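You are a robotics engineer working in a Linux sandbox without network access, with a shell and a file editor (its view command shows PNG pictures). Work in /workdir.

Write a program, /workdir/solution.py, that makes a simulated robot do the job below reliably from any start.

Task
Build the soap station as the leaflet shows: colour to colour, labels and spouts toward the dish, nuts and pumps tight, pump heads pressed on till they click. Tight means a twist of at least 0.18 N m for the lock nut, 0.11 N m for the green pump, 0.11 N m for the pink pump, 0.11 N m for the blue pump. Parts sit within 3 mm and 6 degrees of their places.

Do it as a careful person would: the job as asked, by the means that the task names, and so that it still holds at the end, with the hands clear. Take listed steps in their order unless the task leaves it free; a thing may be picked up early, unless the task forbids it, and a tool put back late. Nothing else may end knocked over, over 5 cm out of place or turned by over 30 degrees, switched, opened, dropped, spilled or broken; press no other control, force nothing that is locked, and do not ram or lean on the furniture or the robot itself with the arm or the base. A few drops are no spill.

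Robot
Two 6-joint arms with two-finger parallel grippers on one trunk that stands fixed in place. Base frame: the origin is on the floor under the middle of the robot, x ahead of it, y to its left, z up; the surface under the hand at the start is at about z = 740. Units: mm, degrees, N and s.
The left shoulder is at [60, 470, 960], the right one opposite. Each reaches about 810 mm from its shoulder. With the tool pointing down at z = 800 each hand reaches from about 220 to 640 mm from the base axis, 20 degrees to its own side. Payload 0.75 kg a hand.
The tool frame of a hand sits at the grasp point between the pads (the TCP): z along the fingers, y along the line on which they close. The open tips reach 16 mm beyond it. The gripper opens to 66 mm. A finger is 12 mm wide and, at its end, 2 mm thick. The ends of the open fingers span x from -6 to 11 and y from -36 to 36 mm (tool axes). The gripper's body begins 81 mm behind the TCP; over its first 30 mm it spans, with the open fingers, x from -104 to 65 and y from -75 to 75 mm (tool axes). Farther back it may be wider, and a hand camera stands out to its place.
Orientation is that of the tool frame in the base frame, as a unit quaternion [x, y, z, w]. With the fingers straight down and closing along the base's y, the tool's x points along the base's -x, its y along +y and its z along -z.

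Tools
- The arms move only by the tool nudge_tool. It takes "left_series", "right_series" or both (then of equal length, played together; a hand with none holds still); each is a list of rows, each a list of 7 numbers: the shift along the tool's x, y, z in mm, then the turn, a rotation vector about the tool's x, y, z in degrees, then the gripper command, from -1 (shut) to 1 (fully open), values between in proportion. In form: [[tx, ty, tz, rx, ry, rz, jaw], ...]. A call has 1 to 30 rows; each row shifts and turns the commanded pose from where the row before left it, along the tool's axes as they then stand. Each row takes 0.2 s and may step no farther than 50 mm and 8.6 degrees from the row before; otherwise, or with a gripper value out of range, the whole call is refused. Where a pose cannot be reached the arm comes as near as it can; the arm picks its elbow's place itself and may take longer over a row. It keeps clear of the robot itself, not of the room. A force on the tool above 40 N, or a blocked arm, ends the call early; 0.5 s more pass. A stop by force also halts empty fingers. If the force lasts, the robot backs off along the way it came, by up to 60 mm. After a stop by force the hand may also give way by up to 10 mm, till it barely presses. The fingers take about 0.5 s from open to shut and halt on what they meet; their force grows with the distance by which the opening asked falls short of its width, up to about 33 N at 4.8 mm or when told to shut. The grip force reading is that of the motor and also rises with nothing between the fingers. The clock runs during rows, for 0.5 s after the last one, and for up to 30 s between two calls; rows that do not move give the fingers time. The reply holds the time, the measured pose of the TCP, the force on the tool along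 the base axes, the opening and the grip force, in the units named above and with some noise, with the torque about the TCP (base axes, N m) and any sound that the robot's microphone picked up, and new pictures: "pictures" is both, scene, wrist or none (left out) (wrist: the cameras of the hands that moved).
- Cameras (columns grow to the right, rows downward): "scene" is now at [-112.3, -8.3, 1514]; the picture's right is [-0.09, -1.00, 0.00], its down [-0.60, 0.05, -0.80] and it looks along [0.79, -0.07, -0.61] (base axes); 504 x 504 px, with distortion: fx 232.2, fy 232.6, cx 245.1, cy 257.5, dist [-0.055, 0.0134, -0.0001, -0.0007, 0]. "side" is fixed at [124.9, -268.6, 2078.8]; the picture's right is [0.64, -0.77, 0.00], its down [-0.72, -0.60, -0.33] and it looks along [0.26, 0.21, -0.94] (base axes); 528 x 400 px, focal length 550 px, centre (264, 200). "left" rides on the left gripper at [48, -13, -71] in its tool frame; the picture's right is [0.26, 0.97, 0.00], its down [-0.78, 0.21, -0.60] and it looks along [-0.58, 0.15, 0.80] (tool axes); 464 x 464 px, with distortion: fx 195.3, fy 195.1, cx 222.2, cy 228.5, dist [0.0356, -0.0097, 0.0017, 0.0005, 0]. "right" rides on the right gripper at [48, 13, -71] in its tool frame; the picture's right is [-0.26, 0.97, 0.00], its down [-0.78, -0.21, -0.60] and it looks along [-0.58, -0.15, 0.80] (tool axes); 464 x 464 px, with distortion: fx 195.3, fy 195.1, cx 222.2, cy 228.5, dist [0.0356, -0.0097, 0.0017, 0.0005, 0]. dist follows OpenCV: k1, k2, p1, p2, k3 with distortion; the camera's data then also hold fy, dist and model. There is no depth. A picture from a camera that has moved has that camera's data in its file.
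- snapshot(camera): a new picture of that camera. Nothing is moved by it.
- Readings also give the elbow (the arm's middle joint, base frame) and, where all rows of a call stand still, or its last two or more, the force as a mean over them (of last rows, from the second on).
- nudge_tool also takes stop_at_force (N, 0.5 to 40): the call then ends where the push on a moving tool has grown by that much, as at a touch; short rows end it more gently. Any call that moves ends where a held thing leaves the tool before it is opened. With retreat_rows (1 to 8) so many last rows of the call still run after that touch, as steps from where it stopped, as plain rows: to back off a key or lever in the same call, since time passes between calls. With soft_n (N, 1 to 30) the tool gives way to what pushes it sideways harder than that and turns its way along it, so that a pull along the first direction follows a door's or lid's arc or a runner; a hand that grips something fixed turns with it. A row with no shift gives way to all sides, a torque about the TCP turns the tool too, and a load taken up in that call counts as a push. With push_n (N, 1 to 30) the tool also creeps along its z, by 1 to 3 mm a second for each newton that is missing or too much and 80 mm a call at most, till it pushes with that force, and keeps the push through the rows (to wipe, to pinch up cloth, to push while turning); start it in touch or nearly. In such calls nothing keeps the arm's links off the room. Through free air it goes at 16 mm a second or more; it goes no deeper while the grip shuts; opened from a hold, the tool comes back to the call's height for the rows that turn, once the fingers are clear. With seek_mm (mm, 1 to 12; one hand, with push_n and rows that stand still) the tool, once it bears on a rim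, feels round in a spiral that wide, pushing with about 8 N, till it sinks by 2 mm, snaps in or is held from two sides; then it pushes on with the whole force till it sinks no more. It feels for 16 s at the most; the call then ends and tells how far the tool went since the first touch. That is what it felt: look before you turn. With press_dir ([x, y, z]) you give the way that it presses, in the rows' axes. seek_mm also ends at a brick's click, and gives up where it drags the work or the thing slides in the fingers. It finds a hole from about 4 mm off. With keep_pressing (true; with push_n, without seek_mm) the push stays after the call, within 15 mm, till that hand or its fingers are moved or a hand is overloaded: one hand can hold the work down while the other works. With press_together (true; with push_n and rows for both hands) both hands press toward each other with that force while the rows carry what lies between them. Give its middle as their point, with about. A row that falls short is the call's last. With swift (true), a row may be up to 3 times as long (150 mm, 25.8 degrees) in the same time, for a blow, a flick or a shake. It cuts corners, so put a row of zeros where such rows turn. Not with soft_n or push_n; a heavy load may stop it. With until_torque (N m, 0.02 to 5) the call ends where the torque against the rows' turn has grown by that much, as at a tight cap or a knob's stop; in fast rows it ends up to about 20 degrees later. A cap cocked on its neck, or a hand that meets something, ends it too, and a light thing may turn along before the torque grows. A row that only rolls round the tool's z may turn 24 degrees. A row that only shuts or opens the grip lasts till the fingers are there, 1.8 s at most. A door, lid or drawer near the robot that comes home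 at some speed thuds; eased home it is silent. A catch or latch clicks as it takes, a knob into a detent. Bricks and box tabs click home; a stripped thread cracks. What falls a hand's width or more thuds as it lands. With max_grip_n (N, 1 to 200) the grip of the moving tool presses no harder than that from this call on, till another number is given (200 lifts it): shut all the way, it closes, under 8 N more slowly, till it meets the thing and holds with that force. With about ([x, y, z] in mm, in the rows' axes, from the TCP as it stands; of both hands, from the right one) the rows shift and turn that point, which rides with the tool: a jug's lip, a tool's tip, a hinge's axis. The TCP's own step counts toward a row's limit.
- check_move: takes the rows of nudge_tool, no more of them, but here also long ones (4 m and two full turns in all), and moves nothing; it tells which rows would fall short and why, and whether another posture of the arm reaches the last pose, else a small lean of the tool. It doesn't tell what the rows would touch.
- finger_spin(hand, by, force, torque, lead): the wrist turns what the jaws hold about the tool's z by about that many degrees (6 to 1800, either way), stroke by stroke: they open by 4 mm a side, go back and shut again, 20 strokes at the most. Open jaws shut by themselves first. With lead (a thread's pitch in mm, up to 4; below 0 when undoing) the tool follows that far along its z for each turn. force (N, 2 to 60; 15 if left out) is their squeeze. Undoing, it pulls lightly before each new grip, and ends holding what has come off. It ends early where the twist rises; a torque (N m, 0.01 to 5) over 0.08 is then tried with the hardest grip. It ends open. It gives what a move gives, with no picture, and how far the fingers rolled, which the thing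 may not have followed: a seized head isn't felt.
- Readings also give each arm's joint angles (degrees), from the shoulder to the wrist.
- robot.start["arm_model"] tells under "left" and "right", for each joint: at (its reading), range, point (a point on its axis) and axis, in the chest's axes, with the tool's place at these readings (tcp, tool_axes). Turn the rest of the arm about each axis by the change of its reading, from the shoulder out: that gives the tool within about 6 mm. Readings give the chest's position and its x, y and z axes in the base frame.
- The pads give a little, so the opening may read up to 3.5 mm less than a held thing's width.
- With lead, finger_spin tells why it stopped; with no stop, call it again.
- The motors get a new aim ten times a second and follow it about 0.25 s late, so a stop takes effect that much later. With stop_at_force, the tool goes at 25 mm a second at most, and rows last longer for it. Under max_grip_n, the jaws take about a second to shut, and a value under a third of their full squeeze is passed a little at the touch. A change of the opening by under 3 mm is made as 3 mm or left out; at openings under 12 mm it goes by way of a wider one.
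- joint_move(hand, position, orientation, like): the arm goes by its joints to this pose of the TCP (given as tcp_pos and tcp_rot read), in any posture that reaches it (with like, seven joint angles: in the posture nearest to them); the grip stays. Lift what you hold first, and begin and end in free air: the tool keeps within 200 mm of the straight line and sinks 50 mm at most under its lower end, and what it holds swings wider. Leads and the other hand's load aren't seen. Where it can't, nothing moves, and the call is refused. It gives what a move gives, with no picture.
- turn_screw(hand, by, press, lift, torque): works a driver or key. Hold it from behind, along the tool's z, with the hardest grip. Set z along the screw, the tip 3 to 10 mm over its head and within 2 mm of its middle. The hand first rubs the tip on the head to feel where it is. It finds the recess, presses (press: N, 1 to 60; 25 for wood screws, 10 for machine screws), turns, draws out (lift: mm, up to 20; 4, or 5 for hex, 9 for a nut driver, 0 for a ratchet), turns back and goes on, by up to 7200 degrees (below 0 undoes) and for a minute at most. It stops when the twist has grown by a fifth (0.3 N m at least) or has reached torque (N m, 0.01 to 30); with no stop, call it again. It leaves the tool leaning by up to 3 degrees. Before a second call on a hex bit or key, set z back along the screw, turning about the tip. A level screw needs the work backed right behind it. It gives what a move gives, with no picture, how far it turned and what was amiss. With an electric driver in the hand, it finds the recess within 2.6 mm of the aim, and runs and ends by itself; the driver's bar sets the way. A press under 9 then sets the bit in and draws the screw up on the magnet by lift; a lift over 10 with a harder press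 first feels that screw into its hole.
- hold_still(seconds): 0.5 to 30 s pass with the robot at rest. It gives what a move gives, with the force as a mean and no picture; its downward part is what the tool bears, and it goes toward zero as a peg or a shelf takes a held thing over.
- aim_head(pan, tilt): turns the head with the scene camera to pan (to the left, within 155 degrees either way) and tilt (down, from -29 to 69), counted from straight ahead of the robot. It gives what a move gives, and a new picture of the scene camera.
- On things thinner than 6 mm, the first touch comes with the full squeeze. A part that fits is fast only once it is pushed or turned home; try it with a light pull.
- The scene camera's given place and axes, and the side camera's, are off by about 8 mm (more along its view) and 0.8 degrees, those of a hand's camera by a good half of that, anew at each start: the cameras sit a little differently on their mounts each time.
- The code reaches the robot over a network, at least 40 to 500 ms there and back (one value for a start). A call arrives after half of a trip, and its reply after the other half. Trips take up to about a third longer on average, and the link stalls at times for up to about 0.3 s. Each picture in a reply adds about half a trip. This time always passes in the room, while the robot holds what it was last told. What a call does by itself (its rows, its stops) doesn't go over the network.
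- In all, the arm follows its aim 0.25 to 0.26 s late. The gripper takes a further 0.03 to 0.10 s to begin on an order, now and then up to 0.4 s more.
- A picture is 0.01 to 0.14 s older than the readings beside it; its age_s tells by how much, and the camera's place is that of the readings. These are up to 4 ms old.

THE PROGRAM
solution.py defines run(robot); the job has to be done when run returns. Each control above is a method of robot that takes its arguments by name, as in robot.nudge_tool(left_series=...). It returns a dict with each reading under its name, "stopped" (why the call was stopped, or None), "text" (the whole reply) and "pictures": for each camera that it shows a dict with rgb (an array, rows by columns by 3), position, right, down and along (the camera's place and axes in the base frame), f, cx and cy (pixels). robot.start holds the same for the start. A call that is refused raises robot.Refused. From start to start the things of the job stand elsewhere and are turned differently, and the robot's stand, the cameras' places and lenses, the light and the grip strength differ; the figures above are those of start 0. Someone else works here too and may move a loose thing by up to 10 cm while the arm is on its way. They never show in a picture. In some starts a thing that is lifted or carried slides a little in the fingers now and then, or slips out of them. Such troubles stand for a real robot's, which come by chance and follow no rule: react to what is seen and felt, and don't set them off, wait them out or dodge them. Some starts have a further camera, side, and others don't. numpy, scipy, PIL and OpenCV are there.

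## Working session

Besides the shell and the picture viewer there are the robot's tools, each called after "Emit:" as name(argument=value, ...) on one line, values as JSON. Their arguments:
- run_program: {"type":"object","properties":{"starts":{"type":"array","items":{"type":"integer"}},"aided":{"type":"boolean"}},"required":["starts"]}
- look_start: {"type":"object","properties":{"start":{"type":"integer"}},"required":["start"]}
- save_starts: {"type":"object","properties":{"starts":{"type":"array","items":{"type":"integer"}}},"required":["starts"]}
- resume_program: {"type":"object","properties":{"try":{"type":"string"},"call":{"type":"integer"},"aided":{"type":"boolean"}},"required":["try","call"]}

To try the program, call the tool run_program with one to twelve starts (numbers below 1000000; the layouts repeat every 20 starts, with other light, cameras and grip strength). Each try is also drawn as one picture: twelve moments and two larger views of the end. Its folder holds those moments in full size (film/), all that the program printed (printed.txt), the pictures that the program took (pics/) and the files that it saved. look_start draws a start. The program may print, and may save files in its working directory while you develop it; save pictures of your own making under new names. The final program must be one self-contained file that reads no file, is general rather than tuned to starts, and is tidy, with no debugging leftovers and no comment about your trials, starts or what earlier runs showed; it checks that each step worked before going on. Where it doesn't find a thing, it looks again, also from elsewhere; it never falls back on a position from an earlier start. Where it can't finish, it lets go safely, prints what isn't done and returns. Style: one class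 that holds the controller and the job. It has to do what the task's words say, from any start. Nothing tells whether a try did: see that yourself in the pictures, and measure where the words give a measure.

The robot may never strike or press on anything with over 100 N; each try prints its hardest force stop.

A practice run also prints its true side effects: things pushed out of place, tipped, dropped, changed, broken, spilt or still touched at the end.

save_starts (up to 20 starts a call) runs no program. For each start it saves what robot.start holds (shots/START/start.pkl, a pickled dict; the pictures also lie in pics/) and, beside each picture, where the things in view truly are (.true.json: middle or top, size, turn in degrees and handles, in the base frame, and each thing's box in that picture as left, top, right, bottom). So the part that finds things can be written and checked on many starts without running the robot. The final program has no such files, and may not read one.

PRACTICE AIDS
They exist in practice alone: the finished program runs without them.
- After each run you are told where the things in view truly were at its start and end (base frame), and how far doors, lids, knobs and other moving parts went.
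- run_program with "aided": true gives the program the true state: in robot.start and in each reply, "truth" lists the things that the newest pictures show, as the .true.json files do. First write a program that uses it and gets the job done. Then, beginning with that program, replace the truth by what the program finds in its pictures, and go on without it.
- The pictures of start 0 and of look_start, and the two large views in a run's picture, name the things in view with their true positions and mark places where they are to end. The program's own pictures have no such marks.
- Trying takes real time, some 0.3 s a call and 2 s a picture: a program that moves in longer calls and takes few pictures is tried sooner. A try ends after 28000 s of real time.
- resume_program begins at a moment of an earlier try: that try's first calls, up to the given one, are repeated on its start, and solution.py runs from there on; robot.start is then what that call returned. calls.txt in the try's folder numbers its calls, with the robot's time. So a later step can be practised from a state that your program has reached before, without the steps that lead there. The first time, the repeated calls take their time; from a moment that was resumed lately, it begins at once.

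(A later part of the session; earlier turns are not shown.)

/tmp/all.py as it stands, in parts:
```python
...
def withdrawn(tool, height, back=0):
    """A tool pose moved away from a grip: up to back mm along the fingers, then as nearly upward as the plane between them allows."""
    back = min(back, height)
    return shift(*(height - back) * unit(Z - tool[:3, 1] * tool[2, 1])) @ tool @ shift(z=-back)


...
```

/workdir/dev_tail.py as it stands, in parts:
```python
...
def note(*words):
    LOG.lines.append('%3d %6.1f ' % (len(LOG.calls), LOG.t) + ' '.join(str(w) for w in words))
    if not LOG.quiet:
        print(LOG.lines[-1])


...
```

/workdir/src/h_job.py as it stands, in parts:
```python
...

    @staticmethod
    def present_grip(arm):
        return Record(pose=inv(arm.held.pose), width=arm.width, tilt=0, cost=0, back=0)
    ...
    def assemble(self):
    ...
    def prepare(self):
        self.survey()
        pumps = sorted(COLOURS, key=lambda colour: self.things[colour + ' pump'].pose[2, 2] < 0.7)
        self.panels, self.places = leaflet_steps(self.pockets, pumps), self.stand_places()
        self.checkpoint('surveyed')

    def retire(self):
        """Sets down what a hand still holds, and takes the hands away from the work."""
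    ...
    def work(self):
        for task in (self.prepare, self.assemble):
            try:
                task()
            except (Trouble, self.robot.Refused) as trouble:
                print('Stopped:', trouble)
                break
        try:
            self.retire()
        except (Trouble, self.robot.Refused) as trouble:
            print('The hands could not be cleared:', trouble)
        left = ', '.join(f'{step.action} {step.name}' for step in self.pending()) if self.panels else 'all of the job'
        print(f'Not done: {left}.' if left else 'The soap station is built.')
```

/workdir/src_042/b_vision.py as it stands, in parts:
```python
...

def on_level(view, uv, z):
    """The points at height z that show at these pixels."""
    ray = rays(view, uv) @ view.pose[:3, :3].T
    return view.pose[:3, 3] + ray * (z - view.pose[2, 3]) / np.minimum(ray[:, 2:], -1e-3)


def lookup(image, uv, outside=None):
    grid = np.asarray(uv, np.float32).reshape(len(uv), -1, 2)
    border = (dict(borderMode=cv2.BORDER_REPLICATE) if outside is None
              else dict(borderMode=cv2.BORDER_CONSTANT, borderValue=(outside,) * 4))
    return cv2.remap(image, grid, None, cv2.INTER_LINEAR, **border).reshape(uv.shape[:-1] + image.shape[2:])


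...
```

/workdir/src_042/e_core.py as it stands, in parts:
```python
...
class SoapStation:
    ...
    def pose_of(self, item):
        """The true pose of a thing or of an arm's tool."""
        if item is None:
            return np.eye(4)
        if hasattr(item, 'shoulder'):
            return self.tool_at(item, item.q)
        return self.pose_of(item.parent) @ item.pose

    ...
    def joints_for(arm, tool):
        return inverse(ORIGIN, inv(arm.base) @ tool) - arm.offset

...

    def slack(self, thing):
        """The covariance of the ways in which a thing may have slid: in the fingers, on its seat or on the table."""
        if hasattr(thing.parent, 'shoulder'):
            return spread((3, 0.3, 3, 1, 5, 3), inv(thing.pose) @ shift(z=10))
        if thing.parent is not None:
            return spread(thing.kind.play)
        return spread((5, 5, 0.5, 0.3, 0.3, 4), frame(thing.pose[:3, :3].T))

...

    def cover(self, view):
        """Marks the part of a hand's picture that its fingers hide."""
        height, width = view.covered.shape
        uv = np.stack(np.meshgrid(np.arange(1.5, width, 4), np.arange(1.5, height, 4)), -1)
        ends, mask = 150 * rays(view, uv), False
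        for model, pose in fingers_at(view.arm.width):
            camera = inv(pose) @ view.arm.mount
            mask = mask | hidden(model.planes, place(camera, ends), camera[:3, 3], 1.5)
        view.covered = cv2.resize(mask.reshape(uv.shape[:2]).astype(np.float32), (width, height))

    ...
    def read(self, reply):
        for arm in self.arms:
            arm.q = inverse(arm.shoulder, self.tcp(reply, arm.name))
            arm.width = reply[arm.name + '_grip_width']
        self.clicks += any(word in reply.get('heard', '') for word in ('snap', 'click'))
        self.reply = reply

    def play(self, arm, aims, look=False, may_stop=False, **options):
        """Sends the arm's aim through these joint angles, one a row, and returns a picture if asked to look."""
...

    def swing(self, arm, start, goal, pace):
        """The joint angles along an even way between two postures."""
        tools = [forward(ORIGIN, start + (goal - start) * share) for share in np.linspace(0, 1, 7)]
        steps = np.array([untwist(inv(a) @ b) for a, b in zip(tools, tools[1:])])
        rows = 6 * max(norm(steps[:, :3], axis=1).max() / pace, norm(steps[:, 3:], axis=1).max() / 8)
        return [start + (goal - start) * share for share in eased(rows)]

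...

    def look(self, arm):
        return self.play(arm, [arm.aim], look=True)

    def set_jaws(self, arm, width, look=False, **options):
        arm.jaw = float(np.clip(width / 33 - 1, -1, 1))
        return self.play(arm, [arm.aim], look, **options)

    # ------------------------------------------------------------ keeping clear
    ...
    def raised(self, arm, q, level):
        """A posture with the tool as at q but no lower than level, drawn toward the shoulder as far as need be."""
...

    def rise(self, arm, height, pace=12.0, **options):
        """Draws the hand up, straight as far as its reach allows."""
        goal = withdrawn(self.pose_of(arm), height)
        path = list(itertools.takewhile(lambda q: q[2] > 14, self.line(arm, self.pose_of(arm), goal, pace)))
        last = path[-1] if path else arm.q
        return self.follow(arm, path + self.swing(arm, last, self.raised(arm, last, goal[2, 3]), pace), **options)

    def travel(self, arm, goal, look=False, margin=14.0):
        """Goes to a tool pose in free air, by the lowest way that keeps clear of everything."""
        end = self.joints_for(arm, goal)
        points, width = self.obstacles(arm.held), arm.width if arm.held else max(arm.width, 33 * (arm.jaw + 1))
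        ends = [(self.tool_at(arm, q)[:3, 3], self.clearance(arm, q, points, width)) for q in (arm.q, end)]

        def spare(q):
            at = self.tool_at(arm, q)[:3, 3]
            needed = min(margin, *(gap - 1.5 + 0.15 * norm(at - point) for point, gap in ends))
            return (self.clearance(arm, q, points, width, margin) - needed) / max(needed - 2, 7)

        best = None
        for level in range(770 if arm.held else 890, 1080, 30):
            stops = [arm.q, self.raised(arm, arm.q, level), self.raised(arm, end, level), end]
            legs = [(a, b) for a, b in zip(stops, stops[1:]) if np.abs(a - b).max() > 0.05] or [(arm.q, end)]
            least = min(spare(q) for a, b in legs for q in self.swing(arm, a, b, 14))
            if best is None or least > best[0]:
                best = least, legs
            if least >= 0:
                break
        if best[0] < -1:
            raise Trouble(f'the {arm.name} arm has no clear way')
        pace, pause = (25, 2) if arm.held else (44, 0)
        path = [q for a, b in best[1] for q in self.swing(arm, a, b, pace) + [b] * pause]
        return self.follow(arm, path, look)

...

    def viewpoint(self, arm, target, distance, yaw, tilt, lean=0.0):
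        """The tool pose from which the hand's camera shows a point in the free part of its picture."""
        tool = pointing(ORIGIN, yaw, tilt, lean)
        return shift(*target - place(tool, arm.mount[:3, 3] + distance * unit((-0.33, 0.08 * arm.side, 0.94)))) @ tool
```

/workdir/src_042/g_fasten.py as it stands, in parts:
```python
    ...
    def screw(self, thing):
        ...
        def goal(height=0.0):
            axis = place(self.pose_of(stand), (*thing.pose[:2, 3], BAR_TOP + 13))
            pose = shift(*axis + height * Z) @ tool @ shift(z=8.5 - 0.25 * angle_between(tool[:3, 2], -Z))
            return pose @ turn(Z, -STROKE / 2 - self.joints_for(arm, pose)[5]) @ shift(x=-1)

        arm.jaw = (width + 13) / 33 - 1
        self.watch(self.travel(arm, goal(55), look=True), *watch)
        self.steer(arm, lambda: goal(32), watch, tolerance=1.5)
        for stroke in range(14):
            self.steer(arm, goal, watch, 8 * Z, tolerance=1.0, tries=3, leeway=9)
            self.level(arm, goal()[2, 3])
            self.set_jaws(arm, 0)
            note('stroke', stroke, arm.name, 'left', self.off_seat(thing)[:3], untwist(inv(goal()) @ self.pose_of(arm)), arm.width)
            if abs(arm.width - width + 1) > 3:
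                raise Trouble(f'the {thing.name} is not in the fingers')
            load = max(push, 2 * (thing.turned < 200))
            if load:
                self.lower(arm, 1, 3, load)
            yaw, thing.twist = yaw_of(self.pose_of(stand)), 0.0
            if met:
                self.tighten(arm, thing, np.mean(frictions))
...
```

```bash
cd /workdir && cp -r src src_043pre && cat > e1.py <<'EOF'
from ed import *
import re
def S(f,a,b):
    p='src/'+f; s=open(p).read(); assert s.count(a)==1,(f,a,s.count(a)); open(p,'w').write(s.replace(a,b))
def R(f,a,b):
    p='src/'+f; s=open(p).read(); assert a in s,(f,a); open(p,'w').write(s.replace(a,b))
# dead code and unused parameters
s=open('src/b_vision.py').read(); a=s.index('def on_level'); b=s.index('def lookup'); open('src/b_vision.py','w').write((s[:a]+s[b:]).replace('\n\n\n\n','\n\n\n'))
S('e_core.py',"def set_jaws(self, arm, width, look=False, **options):","def set_jaws(self, arm, width):")
S('e_core.py',"        return self.play(arm, [arm.aim], look, **options)\n","        self.play(arm, [arm.aim])\n")
S('e_core.py',"    def look(self, arm):\n        return self.play(arm, [arm.aim], look=True)\n\n","")
S('e_core.py',"def rise(self, arm, height, pace=12.0, **options):","def rise(self, arm, height, look=False):")
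S('e_core.py',"        goal = withdrawn(self.pose_of(arm), height)\n","        goal, pace = withdrawn(self.pose_of(arm), height), 12.0\n")
S('e_core.py',"self.swing(arm, last, self.raised(arm, last, goal[2, 3]), pace), **options)","self.swing(arm, last, self.raised(arm, last, goal[2, 3]), pace), look)")
S('e_core.py',"def travel(self, arm, goal, look=False, margin=14.0):","def travel(self, arm, goal, look=False):")
S('e_core.py',"        end = self.joints_for(arm, goal)\n","        end, margin = self.joints_for(arm, goal), 14.0\n")
S('e_core.py',"    def swing(self, arm, start, goal, pace):","    @staticmethod\n    def swing(start, goal, pace):")
R('e_core.py',"self.swing(arm, ","self.swing(")
S('e_core.py',"    def slack(self, thing):","    @staticmethod\n    def slack(thing):")
S('e_core.py',"    def cover(self, view):","    @staticmethod\n    def cover(view):")
S('e_core.py',"    def viewpoint(self, arm,","    @staticmethod\n    def viewpoint(arm,")
S('g_fasten.py',"for stroke in range(14):","for _ in range(14):")
S('g_fasten.py',"note('stroke', stroke,","note('stroke', _,")
S('h_job.py','''        for task in (self.prepare, self.assemble):
            try:
                task()
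            except (Trouble, self.robot.Refused) as trouble:
                print('Stopped:', trouble)
                break
        try:
            self.retire()
        except (Trouble, self.robot.Refused) as trouble:
''','''        """Does the job; whatever ends it, the hands are cleared and what is left undone is printed."""
        try:
            self.prepare()
            self.assemble()
        except Exception as trouble:
            print('Stopped:', trouble)
        try:
            self.retire()
        except Exception as trouble:
''')
EOF
python e1.py; grep -n "\.look(\|set_jaws(.*look\|\.rise(\|\.swing(" src/*.py | cut -c1-170; tail -c 100 src/a_geom.py | od -c | tail -3; python build.py final; python lint.py | head -8
```

```text
src/e_core.py:304:        return self.follow(arm, path + self.swing(last, self.raised(arm, last, goal[2, 3]), pace), look)
src/e_core.py:321:            least = min(spare(q) for a, b in legs for q in self.swing(a, b, 14))
src/e_core.py:329:        path = [q for a, b in best[1] for q in self.swing(a, b, pace) + [b] * pause]
src/f_handle.py:130:            self.see(self.rise(arm, 40, look=True), thing)
src/g_stand.py:157:        self.see(self.rise(arm, 70, look=True), stand)
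src/h_job.py:107:        self.rise(arm, 70)
src/h_job.py:239:                self.rise(arm, 50 + 45 * (arm.held is not None and arm.held.kind.lift > 50))
0000120   .   .   ,       0   ]   )   ]   ,       -   1   )       /    
0000140   R   A   D  \n
0000144
2197 lines
once: ['__init__', 'run']
attrs never read {None}
blank runs [121]
114 121; 383 128; 406 122; 407 141; 415 134; 429 124; 436 128; 465 127; 477 128; 478 124; 493 123; 510 130; 527 123; 533 125; 539 134; 546 130; 547 134; 548 126; 578 130; 595 125; 636 123; 638 122; 642 124; 675 134; 720 141; 729 128; 734 135; 740 145; 744 139; 749 128; 765 132; 767 135; 771 140; 793 143; 837 126; 838 124; 918 129; 1002 121; 1035 129; 1072 129; 1080 122; 1154 126; 1156 131; 1179 123; 1279 131; 1341 125; 1410 135; 1424 122; 1444 122; 1474 124; 1488 126; 1527 141; 1534 138; 1537 138; 1565 126; 1595 138; 1597 131; 1609 129; 1633 121; 1671 131; 1715 131; 1733 129; 1750 129; 1757 129; 1777 136; 1809 123; 1858 143; 1884 126; 1916 127; 1961 135; 1969 129; 2008 124; 2037 122; 2079 128; 
```

```bash
cd /workdir && cp solution.py ref_final.py && cat > same.py <<'EOF'
import ast
def norm(f):
    t=ast.parse(open(f).read())
    for n in ast.walk(t):
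        if isinstance(n,(ast.FunctionDef,ast.ClassDef,ast.Module)) and ast.get_docstring(n) is not None: n.body=n.body[1:]
    return ast.unparse(t).split('\n')
import difflib
d=[l for l in difflib.unified_diff(norm('ref_final.py'),norm('solution.py'),lineterm='',n=0) if l[0] in '+-'][2:]
print('\n'.join(l[:190] for l in d) or 'same code')
EOF
cat > wrap.py <<'EOF'
import tokenize,io,glob
W=120
for p in sorted(glob.glob('src/*.py')):
    skip=set()
    while True:
        text=open(p).read(); lines=text.split('\n')
        n=next((i for i,l in enumerate(lines) if len(l)>W and l not in skip and not l.lstrip().startswith('note(')),None)
        if n is None: break
        pre='class A:\n' if text.startswith('    ') else ''
        toks=list(tokenize.generate_tokens(io.StringIO(pre+text).readline)); row=n+1+bool(pre)
        stack=[]; best=None; prev=None; l=lines[n]; cont=False
        for k,t in enumerate(toks):
            if t.start[0]==row and stack and prev.end[0]==row and t.type not in(tokenize.NL,tokenize.COMMENT) and t.string not in ')]}':
                kind=0 if t.string=='for' else 1 if t.string=='if' and not any(x.string=='else' and x.start[0]==row for x in toks[k:k+40]) else 3 if prev.string==',' else 2 if t.string in('+','and','or') and prev.string not in '(,=' else None
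                # never inside a for-target list
                back=[x.string for x in toks[:k] if x.start[0]==row and x.string in('for','in')]
                if kind==3 and back and back[-1]=='for': kind=None
                if kind is not None:
                    col=stack[-1]; a=l[:t.start[1]].rstrip(); b=' '*col+l[t.start[1]:]
                    if len(a)<=W and len(b)<=W:
                        sc=len(stack)*30+kind*6+col*.35+abs(len(a)-100)*.12
                        if best is None or sc<best[0]: best=(sc,a,b,col)
            if t.type==tokenize.OP and t.string in '([{': stack.append(t.end[1])
            if t.type==tokenize.OP and t.string in ')]}': stack.pop()
            prev=t
        if best is None or best[3]>62: skip.add(l); print('MANUAL',p[4:],l); continue
        lines[n:n+1]=best[1:3]; open(p,'w').write('\n'.join(lines)); print(best[1]);print(best[2])
EOF
python wrap.py > /tmp/w.txt; grep MANUAL /tmp/w.txt; echo; grep -v MANUAL /tmp/w.txt
```

```text
MANUAL b_vision.py     steps = np.random.default_rng(0).standard_normal((starts - 1, 6)) @ np.linalg.cholesky(0.8 * cov + 1e-9 * np.eye(6)).T
MANUAL b_xsearch.py     """The edges that the views show at height z, as complex numbers over a grid; of twice the angle where either contrast will do."""
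MANUAL b_xsearch.py     """Yields the poses, like rest but turned and within radius of centre, where a model's outline from above shows best."""
MANUAL b_xsearch.py     spots, levels, inward, cues = points[pick, :2] @ (1, 1j) / cell, (points[pick, 2] / 3).round() * 3, inward[pick], cues[pick]
MANUAL b_xsearch.py             info, pull = info + trust @ fit.info, pull + trust @ (fit.info @ untwist(inv(camera @ pose) @ fit.pose) + fit.pull)
MANUAL d_arm.py     """A tool pose moved away from a grip: up to back mm along the fingers, then as nearly upward as the plane between them allows."""
MANUAL e_core.py         thing.seat, thing.turned, thing.twist, thing.clicked, thing.missed, thing.least = None, 0.0, 0.0, False, False, 0.48
MANUAL f_handle.py         """How much firm and loose things are in the way of hand and arm at a tool pose; open fingers may brush loose ones."""
MANUAL g_fasten.py             thing.pose[2, 3] = thing.seat[2, 3] + kind.rest * max(1 - thing.turned / kind.travel, 0) * (thing.twist < 0.5 * kind.twist)
MANUAL g_fasten.py         """One stroke, slow and watched where the thread may end; tells whether it met more than the wrist's frictions."""
MANUAL g_fasten.py         while len(twists) < 12 and thing.twist <= thing.kind.twist + 0.04 and arm.q[5] < JOINT_HIGH[5] and arm.width > 15:
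MANUAL g_fasten.py         """Presses a head onto its pump with the shut fingers, until it clicks or, if pressed again, is found to be home."""
MANUAL g_stand.py         """Slides the gripped stand through these poses, pulling against its friction (N); tells how far it then lags."""
MANUAL g_survey.py             yaw, tilt, lean = bearing(target - arm.shoulder) + self.rng.uniform(-160, 160), *self.rng.uniform((-25, -22), (35, 22))
MANUAL h_job.py         return untwist(inv(self.pose_of(self.things['stand']) @ thing.seat) @ (self.pose_of(thing) if pose is None else pose))
MANUAL h_job.py         """The best way to set a thing down, best in a tray, where it can be taken to one of the goals or at least stood up."""
MANUAL h_job.py         arm, choice, best = self.nearest_arm(thing.pose[:3, 3]), [*thing.kind.grips, *thing.kind.makeshifts], Record(cost=np.inf)

    bend = np.arccos(np.clip((x * x + y * y + z * z - UPPER_ARM ** 2 - FOREARM ** 2) / (2 * UPPER_ARM * FOREARM),
                             -1, 1))
            return Record(pose=expected, cov=cov, info=np.zeros((6, 6)), pull=np.zeros(6), share=0.0,
                          count=0, shown=0, off=0.0)
    seeds = [search_pose(view, model, pose, cov,
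                         behind)] + [search_pose(view, model, pose @ twist(step), cov / 4, behind) for step in steps]
        seeds.append(view.pose @ search_pose(view, model, camera @ pose, doubt,
                                             [(other, camera @ at) for other, at in others]))
    return max((fit_views(views, model, seed, (2.5, 2.5, 3, 5, 5, 3), others) for seed in seeds),
               key=lambda fit: fit.share)
                evidence += np.clip(1.2 - 2 * middle / plain, -1,
                                    1) * min(facing / 0.3, 1) * min(clear[25:].mean() * 2, 1)
    near, far, heel, root = np.array([(9.8, -0.8, 13.7), (-0.5, -0.8, 13.7), (20.75, 21, -39),
                                      (-23.85, 5.3, -55)]) * (1, side, 1)
              box((-120, 120), (-11, 5), (4, 18)), box((-120, 120), (5, 12), (4, 32)),
              box((-120, 120), (58, 65), (4, 32))]
                   box((s * 23, s * 34), (5, 65), (4, 32)), cylinder(x, ROW, (32, 97), 6),
                   cylinder(x, ROW, (97, 119), 3.75)]
    return shape([rectangle(length, width, 15.8, 1, BRIGHT, BRIGHT, radius=0.9, corner=6)],
                 [box(length, width, (0, 16))], period=180)
        edges += [edge((-70, s * 18, z), (70, s * 18, z), face * Z, s * Y, DARK, FAINT, step=4)
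                  for z, face in ((20, 1), (0, -1))]
        edges += [corners(length, rail, (1, 16), DARK, step=1),
                  edge((s * 71, -18, 20), (s * 71, 18, 20), Z, s * X, EITHER, step=1.5)]
        edges += [edge((s * x, -12, 20), (s * x, 12, 20), Z, s * X, NONE, FAINT, step=8)
                  for x in np.linspace(-67.45, 71, 18)]
                  ring(Z * 112.3, 11.1, 1, hue, rounding=1),
                  ring(Z * 110.5, 7.55, 1, BRIGHT, BRIGHT, hole=True, step=2), *label],
    spout = [edge((s, -52, z), (s, -13, z), face * Z, s * X, hue, radius=2, step=1.5) for s in (-1, 1)
             for face, z in levels]
ARM_ERRORS = (0.6, 0.4, 0.4, 2.2, 2.2, 2.2, 4.5, 4.5, 7, 0.5, 0.5, 0.5, 5, 5, 6, 0.3, 0.3,
              0.3)  # joints, camera, shoulder
SLIDES = (0, 0,
          1), (0.1, 1.5, 1), (1, 5, 1), (4, 7, 12)  # share of a thing's slack, penalty on its fit, number of starts
PLINTH = np.array([(190, y, z) for y in range(-600, 600, 5)
                   for z in (810, 835)])  # the front edge of the robot's own stand
    return [Record(pose=pinch(np.array([*at, low]), yaw, tilt), width=width, tilt=tilt, cost=cost, back=0)
            for yaw in yaws for tilt in tilts]
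    return [grip for tilt in ANY_TILT
            for grip in grips(width, low, ROUND, tilts=[tilt], cost=max(2.5 - abs(tilt + 34) / 9, 0))]
    return [Record(pose=upright(0, 0, height, yaw) @ turn(Y, 180 - tilt) @ shift(z=5 - TIP), width=width,
                   tilt=tilt, cost=cost, back=0)
    return [Record(pose=upright(0, 0, thickness / 2, yaw) @ turn(X, side) @ shift(z=-radius - TIP),
                   width=thickness, tilt=90, cost=cost, back=35)
def handling(lift, entry, home, ways, poses=(UPRIGHT,), rest=0.0, twist=0.0, travel=0.0, makeshifts=(),
             plain=0.52, seeks=0, firmness=1.0):
    play = (0.4, 0.4, 2.5, 0.3, 0.3,
            0.5) if twist else (0.8, 0.8, 2.5, 1.5, 1.5, 6) if rest else (1.2, 1.2, 0.4, 0.3, 0.3, 1.5)
    'nut': handling(30, 14, 11.2, grips(24.6, 3, ROUND, tilts=ANY_TILT), [UPRIGHT, lying(12.3)],
                    rest=7.7, twist=0.18, travel=2200),
                     makeshifts=side_grips(15, 27.5, 2) + side_grips(5, -28, 3) + side_grips(5, -60, 3.5)
                     + rim_grips(18.4, 8.5, 2.5)),
STAND_GRIPS = [grip for x in (-103, -82, -57, -28, 0, 28, 57, 82, 103)
               for grip in grips(59.7, 20, LENGTHWISE, (x, ROW), cost=abs(x) / 110)]
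            [step(action, colour + ' pump', pockets[colour], ROW, 109, colour + ' bottle')
             for colour in pumps for action in ('put', 'screw')],
        thing = self.things.setdefault(name,
                                       Record(name=name, model=model_of(name), kind=kind_of(name), slot=slot, slips=[]))
        known, best = (view, thing.model, self.pose_of(thing), self.dependence(thing),
                       self.bodies(thing)), Record(score=-np.inf)
        self.read(self.robot.nudge_tool(**{arm.name + '_series': rows}, pictures='wrist' if look else 'none',
                                        **options))
            arm.aim = np.where(moved, 0.3 * arm.aim
                               + 0.7 * (rest + arm.lead * band), np.clip(arm.aim, rest - band, rest + band))
        return [(thing.model, self.pose_of(thing))
                for thing in self.things.values() if all(thing is not other for other in but)]
        bodies = hand_at(frames[6], width) + ([(arm.held.model, frames[6] @ arm.held.pose)] if arm.held
                                              and laden else [])
        if any(self.clearance(arm, q, points, width + spare, 1, laden=False) < -0.5
               for points, spare in ((firm, 5), (loose, -2))):
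                          + self.awkwardness(arm, np.array(goals)[:, None] @ poses, self.headroom(thing))
                          for arm in arms])
            way = [aside * share + 8 * Z
                   for share in (0.3, 0.6, 1)] + [aside + z * Z for z in np.linspace(25, thing.kind.lift, 5)]
            hover, inside = min(level if attempt % 3 < 2 else np.inf,
                                kind.entry) + 5, min(inside, max(level - 4, kind.home))
        rise = place(self.pose_of(arm),
                     TIP * Z)[2] - place(self.pose_of(stand) @ thing.seat, thing.model.corners)[:, 2].max()
                          for yaw in range(0, 360, 15) for depth in (10, 28, 50, 75, 105, 140)
                          for y in np.arange(low + 180, high - 180, 9)])
        built = np.vstack([stand.model.skin]
                          + [place(other.seat, model_of(other.name).skin) for other in steps if other.action == 'put'])
        taking = np.array([[grip.cost for grip in thing.kind.grips] + self.awkwardness(arm, tools, thing.kind.lift)
                           for arm in self.arms])
                    costs = np.minimum(costs, taking[g] + crowded
                                       + self.awkwardness(arm, poses @ tool, self.headroom(thing)))
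        bends = [[(self.front + depth, middle + aside, share) for share in (0, 1)] for depth in (110, 138, 165)
                 for aside in (0, -15, 15)]
        for bend, angle in itertools.product([[], *bends],
                                             [turning, turning - 360 * np.sign(turning)][:1 + (abs(turning) > 140)]):
        choice = STAND_GRIPS + [grip for bottle in bottles
                                for grip in grips(43.7, 74, LENGTHWISE, bottle.pose[:2, 3], cost=1.5)]
                inside = [thing for thing in self.things.values()
                          if thing.parent is None and self.within(tray, thing.pose[:3, 3])]
                fits.append(Record(**vars(fit), rest=rest,
                                   score=fit.share * min(fit.count * cell / 120, 1) - 0.004 * abs(rise)))
        flat = upright(*best.pose[:2, 3], self.floor_at(best.pose[:3, 3]) if kind else TABLE,
                       yaw_of(best.pose @ inv(best.rest)))
        spots = [centre] * (1 + bool(views)) + [centre + 190 * heading(angle)
                                                for angle in (90, -90, 180, 0, 135, -135, 45, -45)]
        return np.array([label_evidence(self.posed(views), pose @ turn(Z, yaw), hue, self.bodies(bottle))
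                         for yaw in range(0, 360, 90)])
            colours = lookup(blurred(view, 0.7),
                             pixels(view, place(inv(view.pose) @ stand.pose, floors)).reshape(3, 9, 2))
        contents = [f'{colour} {part}' for part in ('bottle', 'head', 'pump')
                    for colour in COLOURS], ['bar', 'dish', 'grid', 'nut 1', 'nut 2']
            while cost < 8 and far < 60 and gap_to(others, [(thing.model, shift(*way * far) @ thing.pose)],
                                                   0) > -2 and self.clearance(
        detour = self.plan_relay(thing, goals, arms,
                                 choice) if way.cost > (4 if lying else DETOUR) else Record(cost=np.inf)
            self.steer(arm, lambda: above(kind.entry + tube + 8), [stand, *hosts, thing],
                       place(thing.pose, -tube * Z), 2)
            'put': True, 'screw': self.tight(thing), 'press': thing.clicked,
                                                         'turn': abs(yaw_of(thing.pose)) < 2.5}[step.action]
```

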